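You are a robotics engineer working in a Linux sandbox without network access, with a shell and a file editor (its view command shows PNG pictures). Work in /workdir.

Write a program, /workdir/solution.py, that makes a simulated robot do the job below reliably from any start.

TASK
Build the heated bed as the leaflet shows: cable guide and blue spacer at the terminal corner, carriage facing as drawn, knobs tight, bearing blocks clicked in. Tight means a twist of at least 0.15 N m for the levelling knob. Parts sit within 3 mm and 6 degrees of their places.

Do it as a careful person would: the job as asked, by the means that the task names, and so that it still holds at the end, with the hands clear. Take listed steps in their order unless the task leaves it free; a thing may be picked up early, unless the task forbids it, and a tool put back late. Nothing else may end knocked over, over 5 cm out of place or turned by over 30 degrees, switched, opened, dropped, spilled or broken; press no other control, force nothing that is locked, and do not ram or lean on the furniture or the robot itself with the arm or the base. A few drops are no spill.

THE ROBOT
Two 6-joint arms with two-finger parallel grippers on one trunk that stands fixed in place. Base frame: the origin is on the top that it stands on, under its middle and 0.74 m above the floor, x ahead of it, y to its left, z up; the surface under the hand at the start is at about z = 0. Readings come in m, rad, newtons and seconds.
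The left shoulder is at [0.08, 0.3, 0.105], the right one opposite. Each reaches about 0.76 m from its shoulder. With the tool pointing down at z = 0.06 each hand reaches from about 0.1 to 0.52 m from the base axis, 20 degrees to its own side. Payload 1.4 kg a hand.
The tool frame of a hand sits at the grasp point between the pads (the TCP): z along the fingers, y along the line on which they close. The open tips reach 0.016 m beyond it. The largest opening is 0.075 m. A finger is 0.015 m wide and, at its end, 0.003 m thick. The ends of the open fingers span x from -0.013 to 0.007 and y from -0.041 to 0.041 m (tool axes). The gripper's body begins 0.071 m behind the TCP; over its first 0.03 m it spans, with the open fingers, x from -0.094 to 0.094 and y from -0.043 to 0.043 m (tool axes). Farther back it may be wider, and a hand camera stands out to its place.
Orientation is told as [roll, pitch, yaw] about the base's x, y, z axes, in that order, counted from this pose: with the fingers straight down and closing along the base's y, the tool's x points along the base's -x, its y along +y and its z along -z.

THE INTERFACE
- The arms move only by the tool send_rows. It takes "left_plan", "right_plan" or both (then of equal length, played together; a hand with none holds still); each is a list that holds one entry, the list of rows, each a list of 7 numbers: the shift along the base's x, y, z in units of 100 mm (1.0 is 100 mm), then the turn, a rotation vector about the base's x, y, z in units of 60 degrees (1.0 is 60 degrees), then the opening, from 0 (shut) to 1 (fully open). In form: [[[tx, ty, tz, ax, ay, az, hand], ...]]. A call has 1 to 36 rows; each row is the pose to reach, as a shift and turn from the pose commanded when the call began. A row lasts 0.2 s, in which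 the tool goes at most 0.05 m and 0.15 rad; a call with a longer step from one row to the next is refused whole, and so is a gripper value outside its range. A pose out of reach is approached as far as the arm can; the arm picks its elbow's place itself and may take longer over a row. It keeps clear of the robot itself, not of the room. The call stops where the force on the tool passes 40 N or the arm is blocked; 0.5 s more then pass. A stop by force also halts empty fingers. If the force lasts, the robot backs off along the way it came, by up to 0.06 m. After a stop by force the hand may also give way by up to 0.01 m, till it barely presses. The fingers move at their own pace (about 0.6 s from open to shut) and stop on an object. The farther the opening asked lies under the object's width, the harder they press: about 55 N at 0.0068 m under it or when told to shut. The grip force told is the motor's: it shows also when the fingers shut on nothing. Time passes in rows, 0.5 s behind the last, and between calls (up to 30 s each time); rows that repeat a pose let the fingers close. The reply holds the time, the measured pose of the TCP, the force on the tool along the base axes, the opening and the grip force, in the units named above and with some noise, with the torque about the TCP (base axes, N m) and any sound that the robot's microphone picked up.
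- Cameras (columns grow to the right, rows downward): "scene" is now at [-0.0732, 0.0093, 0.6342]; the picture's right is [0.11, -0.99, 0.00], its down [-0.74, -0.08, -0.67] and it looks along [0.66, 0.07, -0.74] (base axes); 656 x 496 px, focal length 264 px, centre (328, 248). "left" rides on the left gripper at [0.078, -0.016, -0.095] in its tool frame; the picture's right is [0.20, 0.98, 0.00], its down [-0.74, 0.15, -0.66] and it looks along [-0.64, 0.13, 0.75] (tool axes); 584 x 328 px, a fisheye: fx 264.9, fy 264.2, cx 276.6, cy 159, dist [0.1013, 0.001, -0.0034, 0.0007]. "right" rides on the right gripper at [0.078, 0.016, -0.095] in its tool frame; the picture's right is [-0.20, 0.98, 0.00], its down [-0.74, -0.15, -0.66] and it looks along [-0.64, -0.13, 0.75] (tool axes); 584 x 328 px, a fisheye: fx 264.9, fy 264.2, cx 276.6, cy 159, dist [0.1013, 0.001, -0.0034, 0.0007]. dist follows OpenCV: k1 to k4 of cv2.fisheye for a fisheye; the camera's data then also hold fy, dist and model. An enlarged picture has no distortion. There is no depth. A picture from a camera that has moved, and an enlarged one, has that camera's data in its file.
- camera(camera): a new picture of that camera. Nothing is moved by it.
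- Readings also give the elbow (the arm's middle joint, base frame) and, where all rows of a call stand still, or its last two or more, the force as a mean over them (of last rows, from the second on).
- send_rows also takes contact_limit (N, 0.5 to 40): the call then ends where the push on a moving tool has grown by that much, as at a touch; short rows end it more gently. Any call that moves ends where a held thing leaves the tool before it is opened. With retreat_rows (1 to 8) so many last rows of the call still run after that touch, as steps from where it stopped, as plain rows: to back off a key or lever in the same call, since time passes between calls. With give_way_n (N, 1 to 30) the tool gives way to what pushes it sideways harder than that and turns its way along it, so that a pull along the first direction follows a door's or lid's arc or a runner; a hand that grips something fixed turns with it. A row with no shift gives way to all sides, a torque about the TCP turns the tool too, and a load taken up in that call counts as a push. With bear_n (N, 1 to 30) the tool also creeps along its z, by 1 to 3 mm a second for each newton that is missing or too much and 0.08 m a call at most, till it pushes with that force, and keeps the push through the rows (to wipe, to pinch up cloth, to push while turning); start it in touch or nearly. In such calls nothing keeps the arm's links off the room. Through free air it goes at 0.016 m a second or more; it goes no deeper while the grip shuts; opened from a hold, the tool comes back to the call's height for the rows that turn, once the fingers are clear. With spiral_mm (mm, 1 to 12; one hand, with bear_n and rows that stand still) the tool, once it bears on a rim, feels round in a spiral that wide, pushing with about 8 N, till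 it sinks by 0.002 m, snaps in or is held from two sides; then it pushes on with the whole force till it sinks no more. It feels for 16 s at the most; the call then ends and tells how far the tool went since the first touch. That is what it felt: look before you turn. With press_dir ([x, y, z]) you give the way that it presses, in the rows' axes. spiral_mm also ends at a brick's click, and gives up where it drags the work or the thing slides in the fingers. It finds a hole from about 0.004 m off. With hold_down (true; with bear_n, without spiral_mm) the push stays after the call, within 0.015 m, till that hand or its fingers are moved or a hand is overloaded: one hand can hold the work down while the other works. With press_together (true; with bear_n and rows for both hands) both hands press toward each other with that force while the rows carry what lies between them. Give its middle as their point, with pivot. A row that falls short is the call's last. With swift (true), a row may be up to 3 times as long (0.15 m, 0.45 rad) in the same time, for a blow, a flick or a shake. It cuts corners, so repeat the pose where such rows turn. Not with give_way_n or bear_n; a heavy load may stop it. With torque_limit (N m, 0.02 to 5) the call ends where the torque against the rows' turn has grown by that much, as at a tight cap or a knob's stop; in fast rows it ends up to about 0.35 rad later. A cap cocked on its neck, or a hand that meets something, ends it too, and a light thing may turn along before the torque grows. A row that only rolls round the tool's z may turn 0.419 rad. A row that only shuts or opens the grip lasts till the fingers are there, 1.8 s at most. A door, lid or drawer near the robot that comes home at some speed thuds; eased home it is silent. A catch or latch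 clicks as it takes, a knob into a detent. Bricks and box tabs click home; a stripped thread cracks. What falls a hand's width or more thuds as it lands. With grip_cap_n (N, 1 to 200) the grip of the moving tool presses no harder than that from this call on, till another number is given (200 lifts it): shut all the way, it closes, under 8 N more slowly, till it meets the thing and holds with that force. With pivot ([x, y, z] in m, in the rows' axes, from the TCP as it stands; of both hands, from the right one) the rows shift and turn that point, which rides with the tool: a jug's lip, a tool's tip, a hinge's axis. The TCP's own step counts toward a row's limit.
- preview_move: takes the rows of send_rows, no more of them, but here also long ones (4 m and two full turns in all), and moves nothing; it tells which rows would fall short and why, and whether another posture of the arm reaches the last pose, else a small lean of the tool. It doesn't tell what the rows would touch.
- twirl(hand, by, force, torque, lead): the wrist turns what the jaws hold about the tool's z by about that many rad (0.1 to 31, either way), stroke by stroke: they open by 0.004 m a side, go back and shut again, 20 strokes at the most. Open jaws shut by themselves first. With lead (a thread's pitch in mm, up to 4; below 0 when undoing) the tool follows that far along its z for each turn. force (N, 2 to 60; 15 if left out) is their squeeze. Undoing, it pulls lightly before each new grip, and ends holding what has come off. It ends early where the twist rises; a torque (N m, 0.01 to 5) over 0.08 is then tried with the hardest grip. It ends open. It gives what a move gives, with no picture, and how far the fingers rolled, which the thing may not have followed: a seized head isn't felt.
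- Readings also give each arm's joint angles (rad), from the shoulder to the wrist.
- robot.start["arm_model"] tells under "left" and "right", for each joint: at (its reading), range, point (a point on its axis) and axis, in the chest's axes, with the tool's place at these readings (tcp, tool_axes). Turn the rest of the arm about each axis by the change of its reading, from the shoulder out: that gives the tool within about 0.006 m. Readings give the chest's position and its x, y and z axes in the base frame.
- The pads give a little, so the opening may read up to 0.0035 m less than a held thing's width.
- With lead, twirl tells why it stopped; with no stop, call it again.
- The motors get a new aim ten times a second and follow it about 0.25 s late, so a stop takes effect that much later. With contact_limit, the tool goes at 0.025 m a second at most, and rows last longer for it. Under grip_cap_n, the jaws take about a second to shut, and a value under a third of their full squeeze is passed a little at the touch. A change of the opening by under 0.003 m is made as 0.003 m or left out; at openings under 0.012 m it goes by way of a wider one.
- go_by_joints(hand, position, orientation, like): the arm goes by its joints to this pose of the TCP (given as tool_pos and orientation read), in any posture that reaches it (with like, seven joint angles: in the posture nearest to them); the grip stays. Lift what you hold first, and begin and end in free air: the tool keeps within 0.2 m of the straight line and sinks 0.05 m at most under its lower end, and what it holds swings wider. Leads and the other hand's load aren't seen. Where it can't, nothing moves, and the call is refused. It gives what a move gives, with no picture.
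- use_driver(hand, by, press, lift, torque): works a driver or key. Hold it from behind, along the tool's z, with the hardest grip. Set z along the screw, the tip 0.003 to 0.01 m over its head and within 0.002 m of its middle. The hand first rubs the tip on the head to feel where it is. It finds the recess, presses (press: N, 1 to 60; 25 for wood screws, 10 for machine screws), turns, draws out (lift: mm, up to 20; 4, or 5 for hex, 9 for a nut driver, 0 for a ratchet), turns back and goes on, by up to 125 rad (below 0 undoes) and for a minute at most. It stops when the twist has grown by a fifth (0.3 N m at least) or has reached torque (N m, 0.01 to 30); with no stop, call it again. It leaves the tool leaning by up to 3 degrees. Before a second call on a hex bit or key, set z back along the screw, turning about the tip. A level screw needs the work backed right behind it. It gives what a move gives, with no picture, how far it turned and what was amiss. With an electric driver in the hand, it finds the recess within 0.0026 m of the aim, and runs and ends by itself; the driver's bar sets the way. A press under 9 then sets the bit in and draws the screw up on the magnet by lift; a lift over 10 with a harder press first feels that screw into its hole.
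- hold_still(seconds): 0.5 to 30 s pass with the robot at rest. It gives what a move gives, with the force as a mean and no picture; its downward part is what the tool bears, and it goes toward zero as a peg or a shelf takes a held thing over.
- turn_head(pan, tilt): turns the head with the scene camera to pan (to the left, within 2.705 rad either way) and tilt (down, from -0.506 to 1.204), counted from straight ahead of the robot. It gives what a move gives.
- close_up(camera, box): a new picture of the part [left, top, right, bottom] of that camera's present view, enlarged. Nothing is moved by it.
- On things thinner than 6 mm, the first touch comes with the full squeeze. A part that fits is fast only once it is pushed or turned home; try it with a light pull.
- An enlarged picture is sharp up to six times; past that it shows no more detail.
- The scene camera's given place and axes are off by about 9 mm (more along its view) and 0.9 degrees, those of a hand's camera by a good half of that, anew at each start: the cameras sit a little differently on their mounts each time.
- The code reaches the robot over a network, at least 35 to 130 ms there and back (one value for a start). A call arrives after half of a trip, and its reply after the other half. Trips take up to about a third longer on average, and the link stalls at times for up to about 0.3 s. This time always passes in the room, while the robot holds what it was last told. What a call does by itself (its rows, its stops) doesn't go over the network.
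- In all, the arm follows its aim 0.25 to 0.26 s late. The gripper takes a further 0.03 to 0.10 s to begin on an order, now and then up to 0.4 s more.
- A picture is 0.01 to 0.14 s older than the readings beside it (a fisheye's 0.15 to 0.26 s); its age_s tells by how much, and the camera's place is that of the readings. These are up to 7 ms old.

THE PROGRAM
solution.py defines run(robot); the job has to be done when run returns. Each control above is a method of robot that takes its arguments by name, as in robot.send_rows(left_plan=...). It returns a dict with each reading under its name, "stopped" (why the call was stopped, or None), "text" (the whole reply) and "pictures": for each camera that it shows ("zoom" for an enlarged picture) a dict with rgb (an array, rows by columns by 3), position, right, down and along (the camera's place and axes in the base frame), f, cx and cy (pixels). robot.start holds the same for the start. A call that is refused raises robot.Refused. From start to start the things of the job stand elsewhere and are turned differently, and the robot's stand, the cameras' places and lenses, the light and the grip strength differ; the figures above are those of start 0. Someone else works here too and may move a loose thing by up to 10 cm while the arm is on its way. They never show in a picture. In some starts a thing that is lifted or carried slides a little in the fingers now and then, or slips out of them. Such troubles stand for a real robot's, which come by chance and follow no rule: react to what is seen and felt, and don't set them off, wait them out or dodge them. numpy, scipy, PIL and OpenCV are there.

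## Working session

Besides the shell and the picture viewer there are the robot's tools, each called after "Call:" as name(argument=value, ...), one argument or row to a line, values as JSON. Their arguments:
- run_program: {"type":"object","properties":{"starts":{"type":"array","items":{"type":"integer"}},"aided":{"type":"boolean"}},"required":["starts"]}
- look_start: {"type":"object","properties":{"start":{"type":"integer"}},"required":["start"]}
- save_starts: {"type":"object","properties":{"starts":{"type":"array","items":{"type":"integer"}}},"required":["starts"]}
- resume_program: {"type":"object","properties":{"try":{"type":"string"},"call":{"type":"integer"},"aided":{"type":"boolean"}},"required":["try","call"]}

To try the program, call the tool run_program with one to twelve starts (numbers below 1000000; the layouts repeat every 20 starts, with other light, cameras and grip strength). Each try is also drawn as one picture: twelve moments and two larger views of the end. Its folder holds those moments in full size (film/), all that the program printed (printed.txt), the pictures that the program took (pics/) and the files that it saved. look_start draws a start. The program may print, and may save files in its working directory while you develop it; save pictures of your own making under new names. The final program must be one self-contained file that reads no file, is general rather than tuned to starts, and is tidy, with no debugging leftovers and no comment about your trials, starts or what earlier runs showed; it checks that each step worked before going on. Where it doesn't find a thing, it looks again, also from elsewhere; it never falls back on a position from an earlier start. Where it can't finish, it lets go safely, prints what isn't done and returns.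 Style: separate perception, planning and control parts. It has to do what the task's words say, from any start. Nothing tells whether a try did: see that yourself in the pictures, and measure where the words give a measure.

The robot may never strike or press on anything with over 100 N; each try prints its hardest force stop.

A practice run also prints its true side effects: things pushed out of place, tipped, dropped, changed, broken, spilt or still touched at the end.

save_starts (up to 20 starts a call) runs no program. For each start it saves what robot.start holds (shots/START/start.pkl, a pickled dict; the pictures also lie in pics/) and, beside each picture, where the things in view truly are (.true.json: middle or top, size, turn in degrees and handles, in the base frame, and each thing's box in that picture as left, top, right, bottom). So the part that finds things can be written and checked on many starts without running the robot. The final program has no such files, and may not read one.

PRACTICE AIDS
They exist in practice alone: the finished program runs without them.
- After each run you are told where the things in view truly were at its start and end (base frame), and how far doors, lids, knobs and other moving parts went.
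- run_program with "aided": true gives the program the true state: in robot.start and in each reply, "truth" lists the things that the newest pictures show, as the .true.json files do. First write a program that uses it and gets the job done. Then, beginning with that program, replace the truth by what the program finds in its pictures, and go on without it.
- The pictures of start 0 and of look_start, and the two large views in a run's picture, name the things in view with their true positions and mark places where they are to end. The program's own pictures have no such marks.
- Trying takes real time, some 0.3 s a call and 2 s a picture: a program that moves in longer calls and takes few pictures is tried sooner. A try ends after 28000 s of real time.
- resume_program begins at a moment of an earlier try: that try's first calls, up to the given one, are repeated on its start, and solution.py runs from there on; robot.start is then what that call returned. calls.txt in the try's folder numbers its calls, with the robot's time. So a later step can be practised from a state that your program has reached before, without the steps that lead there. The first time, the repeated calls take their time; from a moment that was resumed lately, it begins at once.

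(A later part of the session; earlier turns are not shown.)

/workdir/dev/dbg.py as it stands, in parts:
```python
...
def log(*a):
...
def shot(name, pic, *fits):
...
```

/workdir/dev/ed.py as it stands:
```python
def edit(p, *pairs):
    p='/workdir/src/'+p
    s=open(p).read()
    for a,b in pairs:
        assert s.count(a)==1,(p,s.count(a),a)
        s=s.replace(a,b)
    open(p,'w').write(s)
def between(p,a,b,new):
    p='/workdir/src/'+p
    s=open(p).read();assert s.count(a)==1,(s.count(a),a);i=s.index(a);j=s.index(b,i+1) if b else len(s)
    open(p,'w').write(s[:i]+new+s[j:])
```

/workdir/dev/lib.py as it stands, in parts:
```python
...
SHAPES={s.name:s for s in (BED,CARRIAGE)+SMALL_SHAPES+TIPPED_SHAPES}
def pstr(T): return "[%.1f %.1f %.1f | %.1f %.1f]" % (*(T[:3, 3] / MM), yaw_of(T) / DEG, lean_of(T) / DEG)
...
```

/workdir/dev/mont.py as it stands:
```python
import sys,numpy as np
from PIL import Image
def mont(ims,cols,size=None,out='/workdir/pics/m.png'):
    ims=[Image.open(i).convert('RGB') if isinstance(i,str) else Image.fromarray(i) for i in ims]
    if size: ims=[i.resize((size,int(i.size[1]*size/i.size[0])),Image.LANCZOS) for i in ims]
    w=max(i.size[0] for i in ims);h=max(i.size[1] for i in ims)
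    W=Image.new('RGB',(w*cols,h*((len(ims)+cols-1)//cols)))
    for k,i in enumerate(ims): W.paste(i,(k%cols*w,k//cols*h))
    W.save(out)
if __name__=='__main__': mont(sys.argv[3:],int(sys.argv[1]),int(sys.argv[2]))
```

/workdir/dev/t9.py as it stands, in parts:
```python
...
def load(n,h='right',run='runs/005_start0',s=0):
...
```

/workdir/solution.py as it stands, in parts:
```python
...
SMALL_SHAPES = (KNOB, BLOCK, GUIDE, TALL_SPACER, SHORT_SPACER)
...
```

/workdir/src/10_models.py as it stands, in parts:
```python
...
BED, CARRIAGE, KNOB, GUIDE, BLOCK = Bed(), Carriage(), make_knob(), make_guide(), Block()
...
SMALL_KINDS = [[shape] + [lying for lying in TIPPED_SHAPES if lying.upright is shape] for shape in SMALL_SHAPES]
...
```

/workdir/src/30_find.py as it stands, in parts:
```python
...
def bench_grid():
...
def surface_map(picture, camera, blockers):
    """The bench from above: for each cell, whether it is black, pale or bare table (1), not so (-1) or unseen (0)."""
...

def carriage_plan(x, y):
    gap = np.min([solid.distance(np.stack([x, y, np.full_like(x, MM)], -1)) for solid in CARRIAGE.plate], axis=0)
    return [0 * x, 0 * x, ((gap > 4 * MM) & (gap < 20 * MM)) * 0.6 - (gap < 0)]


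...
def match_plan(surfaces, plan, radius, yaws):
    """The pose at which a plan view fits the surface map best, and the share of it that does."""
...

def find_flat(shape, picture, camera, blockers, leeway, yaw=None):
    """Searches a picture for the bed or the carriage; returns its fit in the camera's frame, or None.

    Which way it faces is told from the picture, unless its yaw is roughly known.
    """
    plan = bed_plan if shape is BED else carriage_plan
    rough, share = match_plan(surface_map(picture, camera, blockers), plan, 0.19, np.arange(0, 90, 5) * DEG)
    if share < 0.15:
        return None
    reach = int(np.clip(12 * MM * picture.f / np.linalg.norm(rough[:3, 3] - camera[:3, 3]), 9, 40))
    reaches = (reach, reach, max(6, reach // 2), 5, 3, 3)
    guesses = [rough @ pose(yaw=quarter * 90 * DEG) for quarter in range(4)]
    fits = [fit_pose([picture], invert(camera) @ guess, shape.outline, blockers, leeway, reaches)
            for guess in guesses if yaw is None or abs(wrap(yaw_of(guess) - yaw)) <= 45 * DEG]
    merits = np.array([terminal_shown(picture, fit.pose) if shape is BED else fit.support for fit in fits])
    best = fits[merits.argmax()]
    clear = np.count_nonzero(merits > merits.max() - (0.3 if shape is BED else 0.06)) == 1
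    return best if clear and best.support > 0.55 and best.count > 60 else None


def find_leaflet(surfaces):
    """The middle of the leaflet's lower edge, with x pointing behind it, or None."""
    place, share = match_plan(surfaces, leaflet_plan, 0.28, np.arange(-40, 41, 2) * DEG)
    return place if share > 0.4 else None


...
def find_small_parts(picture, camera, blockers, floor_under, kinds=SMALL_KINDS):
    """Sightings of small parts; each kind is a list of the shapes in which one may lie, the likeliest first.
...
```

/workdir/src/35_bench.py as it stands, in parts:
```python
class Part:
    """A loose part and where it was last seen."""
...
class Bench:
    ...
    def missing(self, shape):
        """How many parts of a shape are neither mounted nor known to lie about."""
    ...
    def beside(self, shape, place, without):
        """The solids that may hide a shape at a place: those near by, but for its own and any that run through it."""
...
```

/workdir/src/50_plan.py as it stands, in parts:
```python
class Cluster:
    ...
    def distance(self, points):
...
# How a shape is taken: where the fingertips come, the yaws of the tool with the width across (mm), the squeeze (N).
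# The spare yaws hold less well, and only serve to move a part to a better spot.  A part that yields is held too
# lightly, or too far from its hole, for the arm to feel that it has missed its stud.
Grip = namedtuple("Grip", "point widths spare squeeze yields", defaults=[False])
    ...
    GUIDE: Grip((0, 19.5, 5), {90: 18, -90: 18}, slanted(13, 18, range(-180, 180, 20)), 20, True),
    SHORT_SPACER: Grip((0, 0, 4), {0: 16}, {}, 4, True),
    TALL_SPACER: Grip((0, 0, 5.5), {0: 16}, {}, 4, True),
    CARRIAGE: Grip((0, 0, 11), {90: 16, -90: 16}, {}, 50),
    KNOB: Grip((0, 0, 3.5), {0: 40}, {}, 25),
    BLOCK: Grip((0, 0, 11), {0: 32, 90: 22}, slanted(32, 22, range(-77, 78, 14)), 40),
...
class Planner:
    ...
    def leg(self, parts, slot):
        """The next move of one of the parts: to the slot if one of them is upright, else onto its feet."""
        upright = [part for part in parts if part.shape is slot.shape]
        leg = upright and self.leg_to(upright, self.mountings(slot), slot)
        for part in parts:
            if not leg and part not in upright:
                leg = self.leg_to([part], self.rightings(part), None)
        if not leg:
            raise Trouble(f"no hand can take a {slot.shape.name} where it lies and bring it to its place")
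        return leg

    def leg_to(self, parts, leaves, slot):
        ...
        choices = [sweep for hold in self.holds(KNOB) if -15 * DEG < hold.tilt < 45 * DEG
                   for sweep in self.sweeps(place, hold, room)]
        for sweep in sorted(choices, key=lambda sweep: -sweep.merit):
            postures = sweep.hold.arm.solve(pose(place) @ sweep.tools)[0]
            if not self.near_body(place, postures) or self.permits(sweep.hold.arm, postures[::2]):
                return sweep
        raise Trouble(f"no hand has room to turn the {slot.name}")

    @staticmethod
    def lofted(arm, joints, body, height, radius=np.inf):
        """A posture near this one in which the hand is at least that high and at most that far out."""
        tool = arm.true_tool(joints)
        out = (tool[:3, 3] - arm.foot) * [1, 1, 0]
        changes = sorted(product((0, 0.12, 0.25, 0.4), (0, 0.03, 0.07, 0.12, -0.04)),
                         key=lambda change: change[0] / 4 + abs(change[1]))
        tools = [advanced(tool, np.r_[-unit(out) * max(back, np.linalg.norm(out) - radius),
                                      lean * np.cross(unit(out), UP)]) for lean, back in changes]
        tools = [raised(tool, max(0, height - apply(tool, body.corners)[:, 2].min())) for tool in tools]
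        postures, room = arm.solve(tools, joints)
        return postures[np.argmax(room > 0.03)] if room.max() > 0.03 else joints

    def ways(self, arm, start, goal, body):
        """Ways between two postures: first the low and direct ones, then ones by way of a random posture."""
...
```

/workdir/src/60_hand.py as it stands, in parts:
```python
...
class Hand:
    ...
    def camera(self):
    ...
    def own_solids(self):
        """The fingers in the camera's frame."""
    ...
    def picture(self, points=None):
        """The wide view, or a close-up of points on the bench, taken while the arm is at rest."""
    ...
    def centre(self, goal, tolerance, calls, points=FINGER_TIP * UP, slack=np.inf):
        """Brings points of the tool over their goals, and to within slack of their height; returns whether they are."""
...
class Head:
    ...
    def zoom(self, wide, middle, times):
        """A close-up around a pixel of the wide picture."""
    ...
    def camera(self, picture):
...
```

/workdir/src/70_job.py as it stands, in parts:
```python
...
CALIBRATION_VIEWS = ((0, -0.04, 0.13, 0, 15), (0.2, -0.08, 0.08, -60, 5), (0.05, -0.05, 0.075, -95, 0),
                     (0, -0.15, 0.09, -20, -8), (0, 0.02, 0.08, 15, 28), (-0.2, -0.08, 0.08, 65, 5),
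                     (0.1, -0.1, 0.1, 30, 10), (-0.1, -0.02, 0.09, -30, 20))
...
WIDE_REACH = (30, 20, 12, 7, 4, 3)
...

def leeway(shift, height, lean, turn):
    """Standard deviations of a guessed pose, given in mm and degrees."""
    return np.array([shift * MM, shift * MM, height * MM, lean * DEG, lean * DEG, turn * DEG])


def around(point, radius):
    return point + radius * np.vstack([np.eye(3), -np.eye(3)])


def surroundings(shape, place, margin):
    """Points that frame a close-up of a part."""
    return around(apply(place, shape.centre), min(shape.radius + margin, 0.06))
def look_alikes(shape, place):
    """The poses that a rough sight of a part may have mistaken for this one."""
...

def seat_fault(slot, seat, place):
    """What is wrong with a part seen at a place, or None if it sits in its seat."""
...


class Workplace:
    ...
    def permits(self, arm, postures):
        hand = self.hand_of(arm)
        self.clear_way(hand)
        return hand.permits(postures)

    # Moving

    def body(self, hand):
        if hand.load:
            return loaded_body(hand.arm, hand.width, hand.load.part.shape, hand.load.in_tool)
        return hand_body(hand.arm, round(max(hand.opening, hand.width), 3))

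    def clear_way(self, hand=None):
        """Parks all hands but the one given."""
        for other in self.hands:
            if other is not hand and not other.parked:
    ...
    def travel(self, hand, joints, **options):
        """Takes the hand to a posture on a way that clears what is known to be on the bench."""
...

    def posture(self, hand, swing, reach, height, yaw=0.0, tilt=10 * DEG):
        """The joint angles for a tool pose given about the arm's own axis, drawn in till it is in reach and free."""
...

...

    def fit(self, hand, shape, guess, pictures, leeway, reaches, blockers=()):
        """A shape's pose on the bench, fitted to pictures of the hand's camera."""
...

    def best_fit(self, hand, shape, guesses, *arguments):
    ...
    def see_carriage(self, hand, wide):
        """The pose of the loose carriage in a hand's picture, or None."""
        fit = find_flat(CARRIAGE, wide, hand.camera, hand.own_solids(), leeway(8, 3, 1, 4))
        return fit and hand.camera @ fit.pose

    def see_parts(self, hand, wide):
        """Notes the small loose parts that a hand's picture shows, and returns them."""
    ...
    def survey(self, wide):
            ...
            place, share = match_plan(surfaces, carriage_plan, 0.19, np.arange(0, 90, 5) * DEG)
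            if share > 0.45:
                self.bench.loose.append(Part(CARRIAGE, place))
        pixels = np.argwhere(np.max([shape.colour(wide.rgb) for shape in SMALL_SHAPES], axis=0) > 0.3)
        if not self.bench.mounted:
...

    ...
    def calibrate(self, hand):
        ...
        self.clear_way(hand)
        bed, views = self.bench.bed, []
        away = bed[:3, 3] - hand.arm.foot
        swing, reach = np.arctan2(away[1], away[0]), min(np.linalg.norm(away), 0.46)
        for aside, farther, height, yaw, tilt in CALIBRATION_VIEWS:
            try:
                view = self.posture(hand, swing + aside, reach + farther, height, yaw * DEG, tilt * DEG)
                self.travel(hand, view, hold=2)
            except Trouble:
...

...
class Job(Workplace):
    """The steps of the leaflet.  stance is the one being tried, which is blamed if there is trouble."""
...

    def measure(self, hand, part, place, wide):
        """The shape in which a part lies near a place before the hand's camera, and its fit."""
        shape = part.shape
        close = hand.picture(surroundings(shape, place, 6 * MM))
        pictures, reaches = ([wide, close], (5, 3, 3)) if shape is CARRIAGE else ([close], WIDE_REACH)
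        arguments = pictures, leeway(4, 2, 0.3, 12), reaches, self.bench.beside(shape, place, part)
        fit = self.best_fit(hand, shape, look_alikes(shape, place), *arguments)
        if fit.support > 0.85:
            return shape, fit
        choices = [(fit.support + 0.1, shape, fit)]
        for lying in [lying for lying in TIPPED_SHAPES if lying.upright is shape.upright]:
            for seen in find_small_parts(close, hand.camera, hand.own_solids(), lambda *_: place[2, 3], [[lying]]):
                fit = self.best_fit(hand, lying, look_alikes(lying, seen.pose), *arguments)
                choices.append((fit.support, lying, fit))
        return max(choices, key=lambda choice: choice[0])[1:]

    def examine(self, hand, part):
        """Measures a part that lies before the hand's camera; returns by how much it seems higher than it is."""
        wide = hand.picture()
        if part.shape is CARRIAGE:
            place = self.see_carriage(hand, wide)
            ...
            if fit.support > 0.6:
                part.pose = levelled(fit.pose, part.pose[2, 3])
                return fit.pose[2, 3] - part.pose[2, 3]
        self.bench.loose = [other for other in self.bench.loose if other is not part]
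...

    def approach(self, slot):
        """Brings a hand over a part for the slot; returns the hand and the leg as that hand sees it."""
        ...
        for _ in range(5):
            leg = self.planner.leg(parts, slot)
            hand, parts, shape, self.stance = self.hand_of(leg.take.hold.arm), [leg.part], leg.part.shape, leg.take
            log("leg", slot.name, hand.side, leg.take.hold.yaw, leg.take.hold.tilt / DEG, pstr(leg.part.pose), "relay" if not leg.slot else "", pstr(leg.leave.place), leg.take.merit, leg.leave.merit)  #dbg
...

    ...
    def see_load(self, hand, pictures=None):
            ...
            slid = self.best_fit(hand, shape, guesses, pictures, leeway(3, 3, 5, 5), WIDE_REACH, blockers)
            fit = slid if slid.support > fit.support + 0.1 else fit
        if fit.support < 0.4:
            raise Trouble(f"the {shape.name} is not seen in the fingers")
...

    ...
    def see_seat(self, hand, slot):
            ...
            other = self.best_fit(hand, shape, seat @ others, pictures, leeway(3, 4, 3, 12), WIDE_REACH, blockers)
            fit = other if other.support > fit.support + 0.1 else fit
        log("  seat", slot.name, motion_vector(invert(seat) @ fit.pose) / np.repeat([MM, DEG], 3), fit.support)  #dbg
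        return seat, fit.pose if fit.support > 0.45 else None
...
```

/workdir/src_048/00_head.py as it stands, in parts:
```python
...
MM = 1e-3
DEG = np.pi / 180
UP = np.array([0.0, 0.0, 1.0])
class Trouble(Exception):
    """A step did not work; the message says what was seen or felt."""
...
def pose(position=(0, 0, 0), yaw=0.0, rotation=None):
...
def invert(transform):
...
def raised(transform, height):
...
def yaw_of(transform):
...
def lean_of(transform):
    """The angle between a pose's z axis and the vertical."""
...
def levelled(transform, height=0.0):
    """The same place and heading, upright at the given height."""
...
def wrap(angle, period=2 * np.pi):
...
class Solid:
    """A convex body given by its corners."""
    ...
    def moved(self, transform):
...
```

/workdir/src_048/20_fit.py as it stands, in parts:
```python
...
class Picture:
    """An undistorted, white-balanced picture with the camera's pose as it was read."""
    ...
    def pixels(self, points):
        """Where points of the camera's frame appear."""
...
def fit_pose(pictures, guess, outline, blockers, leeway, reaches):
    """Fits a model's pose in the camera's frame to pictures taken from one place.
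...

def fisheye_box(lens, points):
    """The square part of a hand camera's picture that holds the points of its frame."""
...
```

```bash
cd /workdir; cp -r src src_053; cd dev; cat > /tmp/e2.py <<'EOF'
from ed import *
edit('30_find.py',
('''def carriage_plan(x, y):
    gap = np.min([solid.distance(np.stack([x, y, np.full_like(x, MM)], -1)) for solid in CARRIAGE.plate], axis=0)
    return [0 * x, 0 * x, ((gap > 4 * MM) & (gap < 20 * MM)) * 0.6 - (gap < 0)]
''','''def plan_gap(solids, x, y):
    """How far points of a plan lie outside the solids' footprints."""
    return np.min([solid.distance(np.stack([x, y, np.full_like(x, solid.centre[2])], -1)) for solid in solids], axis=0)


def carriage_plan(x, y):
    gap = plan_gap(CARRIAGE.plate, x, y)
    return [0 * x, 0 * x, ((gap > 4 * MM) & (gap < 20 * MM)) * 0.6 - (gap < 0)]


def fallen_carriage_plan(x, y):
    """The carriage told by its black frames and clamp alone, whatever it lies on."""
    walls = plan_gap([frame.moved(pose(-frame.centre[2] * UP)) for frame in CARRIAGE.frames], x, y)
    black = (walls > -2.9 * MM) & (walls < 2 * MM) | (plan_gap([CARRIAGE.clamp], x, y) < 1.5 * MM)
    return [np.where(black, 2.0, -1.0 * (plan_gap(CARRIAGE.plate, x, y) < 0)), 0 * x, 0 * x]
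'''),
('''    reach = int(np.clip(12 * MM * picture.f / np.linalg.norm(rough[:3, 3] - camera[:3, 3]), 9, 40))
    reaches = (reach, reach, max(6, reach // 2), 5, 3, 3)
    guesses = [rough @ pose(yaw=quarter * 90 * DEG) for quarter in range(4)]
    fits = [fit_pose([picture], invert(camera) @ guess, shape.outline, blockers, leeway, reaches)
            for guess in guesses if yaw is None or abs(wrap(yaw_of(guess) - yaw)) <= 45 * DEG]
''','''    guesses = [rough @ pose(yaw=quarter * 90 * DEG) for quarter in range(4)]
    fits = [fit_flat(shape, picture, invert(camera) @ guess, blockers, leeway)
            for guess in guesses if yaw is None or abs(wrap(yaw_of(guess) - yaw)) <= 45 * DEG]
'''),
('''def find_flat(shape,''','''def fit_flat(shape, picture, guess, blockers, leeway):
    """Fits the bed or the carriage from a guess in the camera's frame that may be a centimetre off."""
    reach = int(np.clip(12 * MM * picture.f / np.linalg.norm(guess[:3, 3]), 9, 40))
    return fit_pose([picture], guess, shape.outline, blockers, leeway, (reach, reach, max(6, reach // 2), 5, 3, 3))


def find_flat(shape,'''),
('''def find_leaflet(''','''def find_fallen_carriage(picture, camera, blockers, bed):
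    """The fit in the camera's frame of a carriage that lies across the bed, or None."""
    fits = []
    for height in (8 * MM, 20 * MM):
        surfaces = surface_map(picture, raised(camera, -height), blockers)
        surfaces *= np.linalg.norm(bench_grid() - bed[:3, 3], axis=-1) < 0.3
        rough = raised(match_plan(surfaces, fallen_carriage_plan, 0.14, np.arange(0, 360, 6) * DEG)[0], height)
        fits.append(fit_flat(CARRIAGE, picture, invert(camera) @ rough, blockers, leeway(10, 8, 5, 5)))
    best = max(fits, key=lambda fit: fit.support)
    return best if best.support > 0.55 and best.count > 60 else None


def find_leaflet('''))
edit('70_job.py',
('''def leeway(shift, height, lean, turn):
    """Standard deviations of a guessed pose, given in mm and degrees."""
    return np.array([shift * MM, shift * MM, height * MM, lean * DEG, lean * DEG, turn * DEG])


''',''),
('''def seat_fault(''','''def at_rest(place, floor=0.0):
    """A measured pose made level on its floor, unless the part clearly lies on something else."""
    return place if lean_of(place) > 3.5 * DEG or abs(place[2, 3] - floor) > 7 * MM else levelled(place, floor)


def seat_fault('''),
('''    def posture(self, hand, swing, reach, height, yaw=0.0, tilt=10 * DEG):''','''    @staticmethod
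    def bearing(hand, place):
        """The swing and the reach of a place, counted from the arm's own axis."""
        x, y = (place[:3, 3] - hand.arm.foot)[:2]
        return np.arctan2(y, x), np.hypot(x, y)

    def posture(self, hand, swing, reach, height, yaw=0.0, tilt=10 * DEG):'''),
('''    def fit(self, hand, shape, guess, pictures, leeway, reaches, blockers=()):''','''    def view_from(self, hand, *posture):
        """Takes the hand to a posture; returns its wide picture from there, or None if it can't get there."""
        self.clear_way(hand)
        with suppress(Trouble):
            self.travel(hand, self.posture(hand, *posture), hold=2)
            return hand.picture()
        return None

    def fit(self, hand, shape, guess, pictures, leeway, reaches, blockers=()):'''),
('''        fit = find_flat(CARRIAGE, wide, hand.camera, hand.own_solids(), leeway(8, 3, 1, 4))
''','''        view = wide, hand.camera, hand.own_solids()
        fit = find_flat(CARRIAGE, *view, leeway(8, 3, 1, 4)) or find_fallen_carriage(*view, self.bench.bed)
'''),
('''            if share > 0.45:
                self.bench.loose.append(Part(CARRIAGE, place))
''','''            if share < 0.55:
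                close = self.head.zoom(wide, wide.pixels(bed[0].centre), 2.2)
                fit = find_fallen_carriage(close, camera, [], self.bench.bed)
                log("  fallen", shot("fallen", close, *[(fit.pose, CARRIAGE.outline, [])] if fit else []), share, fit and (pstr(camera @ fit.pose), fit.support))  #dbg
                place = fit and at_rest(camera @ fit.pose)
            if place is not None:
                self.bench.loose.append(Part(CARRIAGE, place))
'''),
('''            self.clear_way(hand)
            swing *= -np.sign(hand.arm.foot[1]) * DEG
            try:
                self.travel(hand, self.posture(hand, swing, reach, 0.15, 0, tilt * DEG), hold=2)
            except Trouble:
                continue
            wide = hand.picture()
            self.see_parts(hand, wide)
            place = self.see_carriage(hand, wide) if self.bench.missing(CARRIAGE) else None
            if place is not None:
                self.bench.loose.append(Part(CARRIAGE, levelled(place)))
''','''            wide = self.view_from(hand, -np.sign(hand.arm.foot[1]) * swing * DEG, reach, 0.15, 0, tilt * DEG)
            if wide:
                self.see_parts(hand, wide)
                place = self.see_carriage(hand, wide) if self.bench.missing(CARRIAGE) else None
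                if place is not None:
                    self.bench.loose.append(Part(CARRIAGE, at_rest(place)))
'''),
('''        self.clear_way(hand)
        bed, views = self.bench.bed, []
        away = bed[:3, 3] - hand.arm.foot
        swing, reach = np.arctan2(away[1], away[0]), min(np.linalg.norm(away), 0.46)
        for aside, farther, height, yaw, tilt in CALIBRATION_VIEWS:
            try:
                view = self.posture(hand, swing + aside, reach + farther, height, yaw * DEG, tilt * DEG)
                self.travel(hand, view, hold=2)
            except Trouble:
                continue
            fit = self.fit(hand, BED, bed, [hand.picture()], leeway(20, 20, 3.5, 3.5), (50, 35, 20, 10, 6, 4, 3, 2))
            if fit.support > 0.75 and fit.count > 100:
''','''        bed, views = self.bench.bed, []
        swing, reach = self.bearing(hand, bed)
        for aside, farther, height, yaw, tilt in CALIBRATION_VIEWS:
            wide = self.view_from(hand, swing + aside, min(reach, 0.46) + farther, height, yaw * DEG, tilt * DEG)
            fit = wide and self.fit(hand, BED, bed, [wide], leeway(20, 20, 3.5, 3.5), (50, 35, 20, 10, 6, 4, 3, 2))
            if fit and fit.support > 0.75 and fit.count > 100:
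'''),
('''            fit = slid if slid.support > fit.support + 0.1 else fit
''','''            fit = likelier(fit, slid)
'''),
('''            fit = other if other.support > fit.support + 0.1 else fit
''','''            fit = likelier(fit, other)
'''),
('''            leg = self.planner.leg(parts, slot)
''','''            leg = self.planner.leg(parts, slot) or self.planner.leg([self.inspect(part) for part in parts], slot)
            if not leg:
                raise Trouble(f"no hand can take the {slot.shape.name} where it lies and bring it to its place")
'''),
('''                part.pose = levelled(fit.pose, part.pose[2, 3])
''','''                part.pose = at_rest(fit.pose, part.pose[2, 3])
'''),
('''    def approach(self, slot):''','''    def inspect(self, part):
        """Measures a part from close above, since it may not lie as it seemed to; returns the part."""
        for hand in sorted(self.hands, key=lambda hand: self.bearing(hand, part.pose)[1]):
            if self.view_from(hand, *self.bearing(hand, part.pose), 0.08, 0, 10 * DEG):
                self.examine(hand, part)
                break
        return part

    def approach(self, slot):'''))
between('70_job.py','    def measure(self','    def examine(self','''    def measure(self, hand, part, place, wide):
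        """The shape in which a part lies near a place before the hand's camera, and its fit."""
        def fit_lying(shape, near):
            level = self.best_fit(hand, shape, look_alikes(shape, near), pictures, leeway(4, 2, 0.3, 12), *options)
            if level.support > 0.85:
                return level
            return likelier(level, self.best_fit(hand, shape, [level.pose, near], pictures, leeway(5, 6, 6, 12), *options))

        close = hand.picture(surroundings(part.shape, place, 6 * MM))
        pictures, reaches = ([wide, close], (5, 3, 3)) if part.shape is CARRIAGE else ([close], WIDE_REACH)
        options = reaches, self.bench.beside(part.shape, place, part)
        fits = {part.shape: fit_lying(part.shape, place)}
        if fits[part.shape].support < 0.85:
            others = [[shape] for kind in SMALL_KINDS if part.shape in kind for shape in kind if shape is not part.shape]
            for other in others:
                for seen in find_small_parts(close, hand.camera, hand.own_solids(), lambda *_: place[2, 3], [other]):
                    fits[seen.shape] = fit_lying(seen.shape, seen.pose)
        return max(fits.items(), key=lambda item: item[1].support + 0.08 * (item[0].upright is item[0]))

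''')
edit('20_fit.py',('''def fisheye_box(''','''def leeway(shift, height, lean, turn):
    """Standard deviations of a guessed pose, given in mm and degrees."""
    return np.array([shift * MM, shift * MM, height * MM, lean * DEG, lean * DEG, turn * DEG])


def likelier(plain, odd):
    """Of two fits the plain one, unless the odd one is clearly the better."""
    return odd if odd.support > plain.support + 0.1 else plain


def fisheye_box('''))
edit('50_plan.py',
('''        if not leg:
            raise Trouble(f"no hand can take a {slot.shape.name} where it lies and bring it to its place")
        return leg
''','''        return leg or None
'''),
('''"""The next move of one of the parts: to the slot if one of them is upright, else onto its feet."""''','''"""The next move of one of the parts, if any: to the slot if one of them is upright, else onto its feet."""'''),
('Grip((0, 0, 4), {0: 16}, {}, 4, True)','Grip((0, 0, 4), {0: 16}, {180: 16}, 4, True)'),
('Grip((0, 0, 5.5), {0: 16}, {}, 4, True)','Grip((0, 0, 5.5), {0: 16}, {180: 16}, 4, True)'),
('Grip((0, 0, 3.5), {0: 40}, {}, 25)','Grip((0, 0, 3.5), {0: 40}, {180: 40}, 25)'),
('# The spare yaws hold less well, and only serve to move a part to a better spot.','# The spare yaws grip higher up, and only serve to move a part to a better spot.'),
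)
EOF
PYTHONPATH=$PYTHONPATH:. python3 /tmp/e2.py; cd ..; sed -n '/^class Solid/,/^def box/p' src/00_head.py; grep -n "def lean_of" -A4 src/00_head.py; grep -n "def levelled" -A5 src/00_head.py; sed -n 1,70p src/20_fit.py | grep -n "class\|def "
```

```text
class Solid:
    """A convex body given by its corners."""

    def __init__(self, corners):
        corners = np.asarray(corners, float)
        hull = ConvexHull(corners)
        self.corners = corners[np.sort(hull.vertices)]
        pairs = np.unique(np.sort(hull.simplices[:, [0, 1, 1, 2, 2, 0]].reshape(-1, 2)), axis=0)
        self.seams = np.searchsorted(np.sort(hull.vertices), pairs)
        self.planes = np.unique(hull.equations.round(7), axis=0)
        self.centre = self.corners.mean(0)
        self.radius = np.linalg.norm(self.corners - self.centre, axis=1).max()

    def moved(self, transform):
        other = copy(self)
        other.corners = apply(transform, self.corners)
        other.planes = self.planes @ invert(transform)
        other.centre = apply(transform, self.centre)
        return other

    def distance(self, points):
        """A lower bound of the distance to the body; negative inside."""
        return (points @ self.planes[:, :3].T + self.planes[:, 3]).max(-1)

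    def hides(self, eye, points, margin, beyond=False):
        """Whether the sight lines to the points (or on past them) meet the body."""
        rays = points - eye
        aside = np.linalg.norm(np.cross(unit(rays), self.centre - eye), axis=1)
        near = np.flatnonzero(aside < self.radius + 2 * abs(margin))
        room = margin - self.planes[:, :3] @ eye - self.planes[:, 3]
        rate = rays[near] @ self.planes[:, :3].T
        share = room / np.where(abs(rate) < 1e-12, 1e-12, rate)
        enter = np.where(rate < 0, share, 0).max(1, initial=0)
        leave = np.where(rate >= 0, share, np.inf).min(1, initial=np.inf if beyond else 1)
        hidden = np.zeros(len(points), bool)
        hidden[near] = enter < leave
        return hidden

    def rim(self, eye, step):
        """Edge samples along the body's silhouette as seen from the eye."""
        along = unit(self.centre - eye)
        across = unit(np.cross(along, np.eye(3)[np.argmin(abs(along))]))
        rays = self.corners - eye
        flat = np.c_[rays @ across, rays @ np.cross(along, across)] / np.maximum(rays @ along, MM)[:, None]
        order = cv2.convexHull((flat * 1000).astype(np.float32), returnPoints=False)[:, 0]
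        start = self.corners[order]
        side = np.roll(start, -1, axis=0) - start
        length = np.linalg.norm(np.cross(side, along), axis=1) + 1e-12
        ends = np.cumsum(length)
        at = np.arange(step / 2, ends[-1], step)
        index = np.searchsorted(ends, at)
        points = start[index] + side[index] * (1 - (ends[index] - at) / length[index])[:, None]
        return np.c_[points, unit(side[index]), points - self.centre]


def box(x0, x1, y0, y1, z0, z1, bevel=0.0):
92:def lean_of(transform):
93-    """The angle between a pose's z axis and the vertical."""
94-    return np.arccos(np.clip(transform[2, 2], -1, 1))
95-
96-
97:def levelled(transform, height=0.0):
98-    """The same place and heading, upright at the given height."""
99-    return pose([transform[0, 3], transform[1, 3], height], yaw_of(transform))
100-
101-
102-def ground_gap(first, second):
11:def camera_pose(data):
16:def white_balance(table_pixels):
27:class Picture:
30:    def __init__(self, data, gains):
37:    def pixels(self, points):
41:    def shows(self, points, border=4):
45:    def colours(self, pixels):
49:    def ground_point(self, camera, pixel, height):
54:    def window(self, middle, span):
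62:    def cover(self, solids):
```

```bash
cd /workdir/dev; cat > /tmp/e3.py <<'EOF'
from ed import *
edit('30_find.py',('plan_gap([frame.moved(pose(-frame.centre[2] * UP)) for frame in CARRIAGE.frames], x, y)','plan_gap(CARRIAGE.frames, x, y)'))
EOF
PYTHONPATH=$PYTHONPATH:. python3 /tmp/e3.py
cat > t23.py <<'EOF'
"""t23.py RUNS: replays Job.measure on the recorded examinations"""
from lib import *
from PIL import Image
from types import SimpleNamespace as NS
log=lambda *a:None
import lib; lib.log=log
def exams(run):
    d=glob.glob('/workdir/runs/%s*'%run)[0];index=[(j,json.load(open(j))) for j in sorted(glob.glob(d+'/pics/*zoom.json'))]
    keys=np.array([[m['f'],m['cx'],m['cy'],*m['position']] for j,m in index]);f=open(d+'/fits.pkl','rb');last=None
    while True:
        try: r=pickle.load(f)
        except EOFError: return
        if r['shape']=='heated bed' or abs(r['leeway'][0]-.004)>1e-9: continue
        ks=[np.argmin(abs(keys-p).sum(1)) for p in r['pics']]
        if ks[-1]==last: continue
        last=ks[-1]
        r['P']=[Picture(dict(index[k][1],rgb=np.array(Image.open(index[k][0][:-4]+'png').convert('RGB'))),r['gains']) for k in ks]
        yield r
class J(Job):
    def __init__(s): pass
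    def fit(s,hand,shape,guess,pictures,leeway,reaches,blockers=()):
        leeway = leeway * [1, 1, 1, 1, 1, 1 if shape.period else 0.001]
        f=fit_pose(pictures,invert(hand.camera)@guess,shape.outline,s.bl,leeway,reaches);s.n+=1
        return f._replace(pose=hand.camera@f.pose)
n=0;sup=[]
for run in sys.argv[1:]:
    for r in exams(run):
        j=J();j.n=0;j.bl=[Solid(c) for c in r['blockers']];j.bench=NS(beside=lambda *a:[])
        hand=NS(camera=r['camera'],picture=lambda *a:r['P'][-1],own_solids=lambda:j.bl[:10])
        place=r['camera']@r['guess'];sh=SHAPES[r['shape']]
        shape,fit=j.measure(hand,Part(sh,place),place,r['P'][0])
        floor=0 if sh is CARRIAGE else place[2,3]
        rest=at_rest(fit.pose,floor);n+=1;sup.append(fit.support)
        if shape is not sh or rest is fit.pose or fit.support<.7: print(run,r['tag'],sh.name,'->',shape.name,pstr(place),pstr(fit.pose),'%.2f'%fit.support,'FREE' if rest is fit.pose else '',j.n)
print(n,np.percentile(sup,[0,5,25,50]))
EOF
(python3 t23.py 048_start140 048_start142 048_start143 048_start146 048_start148 048_start152 048_start153 048_start154 048_start155 048_start156 048_start157 048_start158 > /tmp/a.txt 2>&1 &  python3 t23.py 053_start170 053_start171 053_start172 053_start173 053_start174 053_start175 053_start176 053_start177 > /tmp/b.txt 2>&1; wait); cut -c1-150 /tmp/a.txt /tmp/b.txt
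```

```text
048_start148 105 orange spacer -> t0 orange spacer [139.7 -217.2 0.0 | 0.0 0.0] [145.2 -242.7 -1.9 | -12.9 0.1] 0.86  5
048_start148 335 knob -> t2 knob [340.6 -494.2 0.0 | 15.0 0.0] [323.7 -468.5 -11.7 | -33.1 5.8] 0.36 FREE 17
048_start153 51 blue spacer -> blue spacer [236.0 -139.2 0.0 | -0.0 0.0] [231.4 -140.2 3.4 | -0.1 3.7] 0.72 FREE 7
048_start153 54 blue spacer -> blue spacer [235.9 -140.4 0.0 | -0.0 0.0] [231.2 -140.4 3.2 | -0.0 3.5] 0.70 FREE 7
048_start153 63 blue spacer -> blue spacer [239.2 -139.1 0.0 | 0.0 0.0] [231.6 -140.2 3.8 | -0.0 4.1] 0.69 FREE 7
048_start153 66 blue spacer -> blue spacer [234.0 -137.5 0.0 | 0.0 0.0] [229.9 -139.7 3.5 | -0.1 4.0] 0.71 FREE 7
048_start153 69 blue spacer -> blue spacer [236.8 -139.4 0.0 | -0.0 0.0] [231.8 -140.4 3.7 | -0.1 3.7] 0.75 FREE 7
206 [0.36 0.8  0.88 0.95]
053_start171 428 knob -> knob [444.0 -78.1 0.0 | 15.0 0.0] [440.7 -77.1 4.9 | 16.2 8.8] 0.99 FREE 5
053_start172 45 cable guide -> t8 cable guide [256.2 125.3 -0.0 | 105.0 0.0] [239.6 117.1 1.2 | 101.4 0.1] 0.63  18
053_start172 56 cable guide -> t8 cable guide [241.8 117.8 0.0 | -165.0 0.0] [240.5 119.2 -0.6 | 101.6 0.1] 0.94  12
053_start173 139 orange spacer -> orange spacer [462.1 -124.1 0.0 | -0.0 0.0] [444.2 -120.2 15.0 | -0.0 0.3] 0.92 FREE 1
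053_start173 149 orange spacer -> orange spacer [457.3 -124.8 0.0 | 0.0 0.0] [444.4 -120.4 14.9 | -0.0 0.3] 0.91 FREE 1
053_start173 167 orange spacer -> orange spacer [457.8 -125.0 -0.0 | 0.0 0.0] [444.5 -121.3 15.0 | -0.0 0.3] 0.91 FREE 1
053_start174 48 cable guide -> t10 cable guide [176.7 28.6 0.0 | 165.0 0.0] [179.7 26.7 0.1 | -178.0 0.5] 0.69  14
053_start174 57 cable guide -> t10 cable guide [184.2 29.6 -0.0 | 150.0 0.0] [179.5 24.9 0.2 | -178.1 0.4] 0.93  16
053_start174 70 cable guide -> t10 cable guide [263.8 -121.0 -0.0 | 165.0 0.0] [266.5 -124.9 -1.3 | 179.7 2.1] 0.63  10
053_start177 459 bearing block -> t7 bearing block [425.0 177.0 0.0 | 75.0 0.0] [421.7 176.7 1.3 | 72.7 8.5] 0.99 FREE 20
053_start177 472 bearing block -> t7 bearing block [422.6 172.5 0.0 | 75.0 0.0] [420.3 176.0 1.6 | 73.4 8.0] 0.89 FREE 20
053_start177 485 bearing block -> t7 bearing block [422.1 172.4 0.0 | 75.0 0.0] [420.3 175.9 1.4 | 73.2 7.6] 0.98 FREE 20
144 [0.63 0.8  0.9  0.96]
```

```bash
cd /workdir/runs/048_start148; grep -n -B3 -A8 "'d105'" log.txt | grep -v "^[0-9]*-   \." | cut -c1-200; python3 ../../dev/mont.py 3 480 d104*.jpg d105*.jpg d106*.jpg
```

```text
325-  parts d104 [('kn', '[210.3 -166.2 0.0 | 0.0 0.0]'), ('kn', '[326.7 -469.8 -0.0 | 0.0 0.0]'), ('kn', '[398.9 -182.2 0.0 | 0.0 0.0]'), ('be', '[284.5 -326.2 0.0 | 120.0 0.0]'), ('or', '[139.7 -217
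326:  fit orange spacer ['d105'] [139.7 -217.2 0.0 | 0.0 0.0] -> [139.7 -217.2 0.0 | 0.0 0.0] 0.00 0 [4. 4. 2.]
327-TROUBLE install the orange spacer is not seen where it was 
328-CHECKPOINT trouble 292 calls 292 time 252.70 real 495
332-  parts d106 [('kn', '[211.6 -165.4 0.0 | 15.0 0.0]'), ('kn', '[326.9 -470.0 0.0 | 0.0 0.0]'), ('kn', '[401.0 -181.4 0.0 | 15.0 0.0]'), ('be', '[285.4 -326.5 0.0 | 120.0 0.0]'), ('be', '[520.7 -19
333-      preview [139.2 -243.6 14.2 | 165.0 172.0] right hand would fall short: row 5, 6 (row 5: the arm would meet the robot's body; short by 0.019 m and 0.0 rad; no clear posture reaches the last p
334-      preview [140.8 -245.7 14.2 | -90.0 172.0] right hand would fall short: row 4, 5, 6 (row 4: the arm would meet the robot's body; short by 0.01 m and 0.0 rad; no clear posture reaches the last
```

View /workdir/pics/m.png

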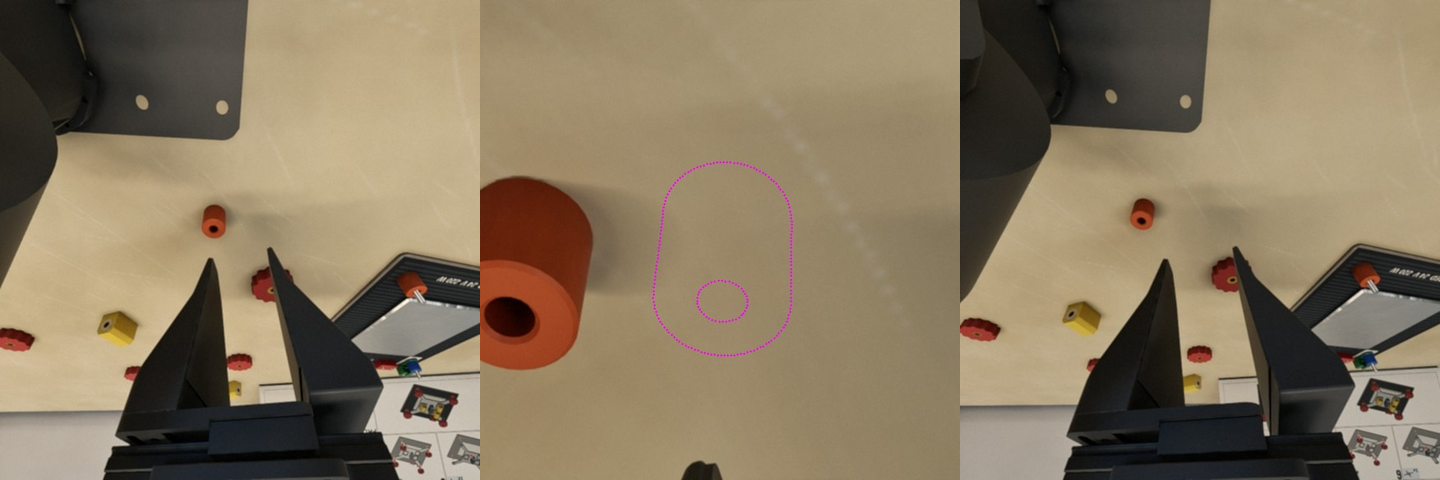

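```bash
cd /workdir/dev; cat > /tmp/e4.py <<'EOF'
from ed import *
between('70_job.py','    def measure(self','    def examine(self','''    def measure(self, hand, part, place, wide):
        """The shape in which a part lies near a place before the hand's camera, and its fit."""
        def fit_near(shape, near):
            fit = self.best_fit(hand, shape, look_alikes(shape, near), pictures, leeway(4, 2, 0.3, 12), *others)
            if fit.support < 0.85:
                fit = likelier(fit, self.best_fit(hand, shape, [fit.pose, near], pictures, leeway(5, 6, 6, 12), *others))
            return shape, fit

        close = hand.picture(surroundings(part.shape, place, 6 * MM))
        pictures, reaches = ([wide, close], (5, 3, 3)) if part.shape is CARRIAGE else ([close], WIDE_REACH)
        others = reaches, self.bench.beside(part.shape, place, part)
        choices = [fit_near(part.shape, place)]
        if choices[0][1].support < 0.85:
            for shape in [shape for kind in SMALL_KINDS if part.shape in kind for shape in kind]:
                sightings = find_small_parts(close, hand.camera, hand.own_solids(), lambda *_: place[2, 3], [[shape]])
                choices += [fit_near(shape, sighting.pose) for sighting in sightings]
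        return max(choices, key=lambda choice: choice[1].support + 0.08 * (choice[0] in SMALL_SHAPES))

''')
EOF
PYTHONPATH=$PYTHONPATH:. python3 /tmp/e4.py; cd ..; python3 dev/build.py final; python3 dev/lint.py | tail -5; awk 'length>120' solution.py | head; python3 dev/build.py dev/dropcar.py
```

```text
2343 lines
unused turns in see_seat
unused place in see_knob
used once: []
unknown attrs: {'SPREADS'}
long lines: [1984]
                fit = likelier(fit, self.best_fit(hand, shape, [fit.pose, near], pictures, leeway(5, 6, 6, 12), *others))
2585 lines
```

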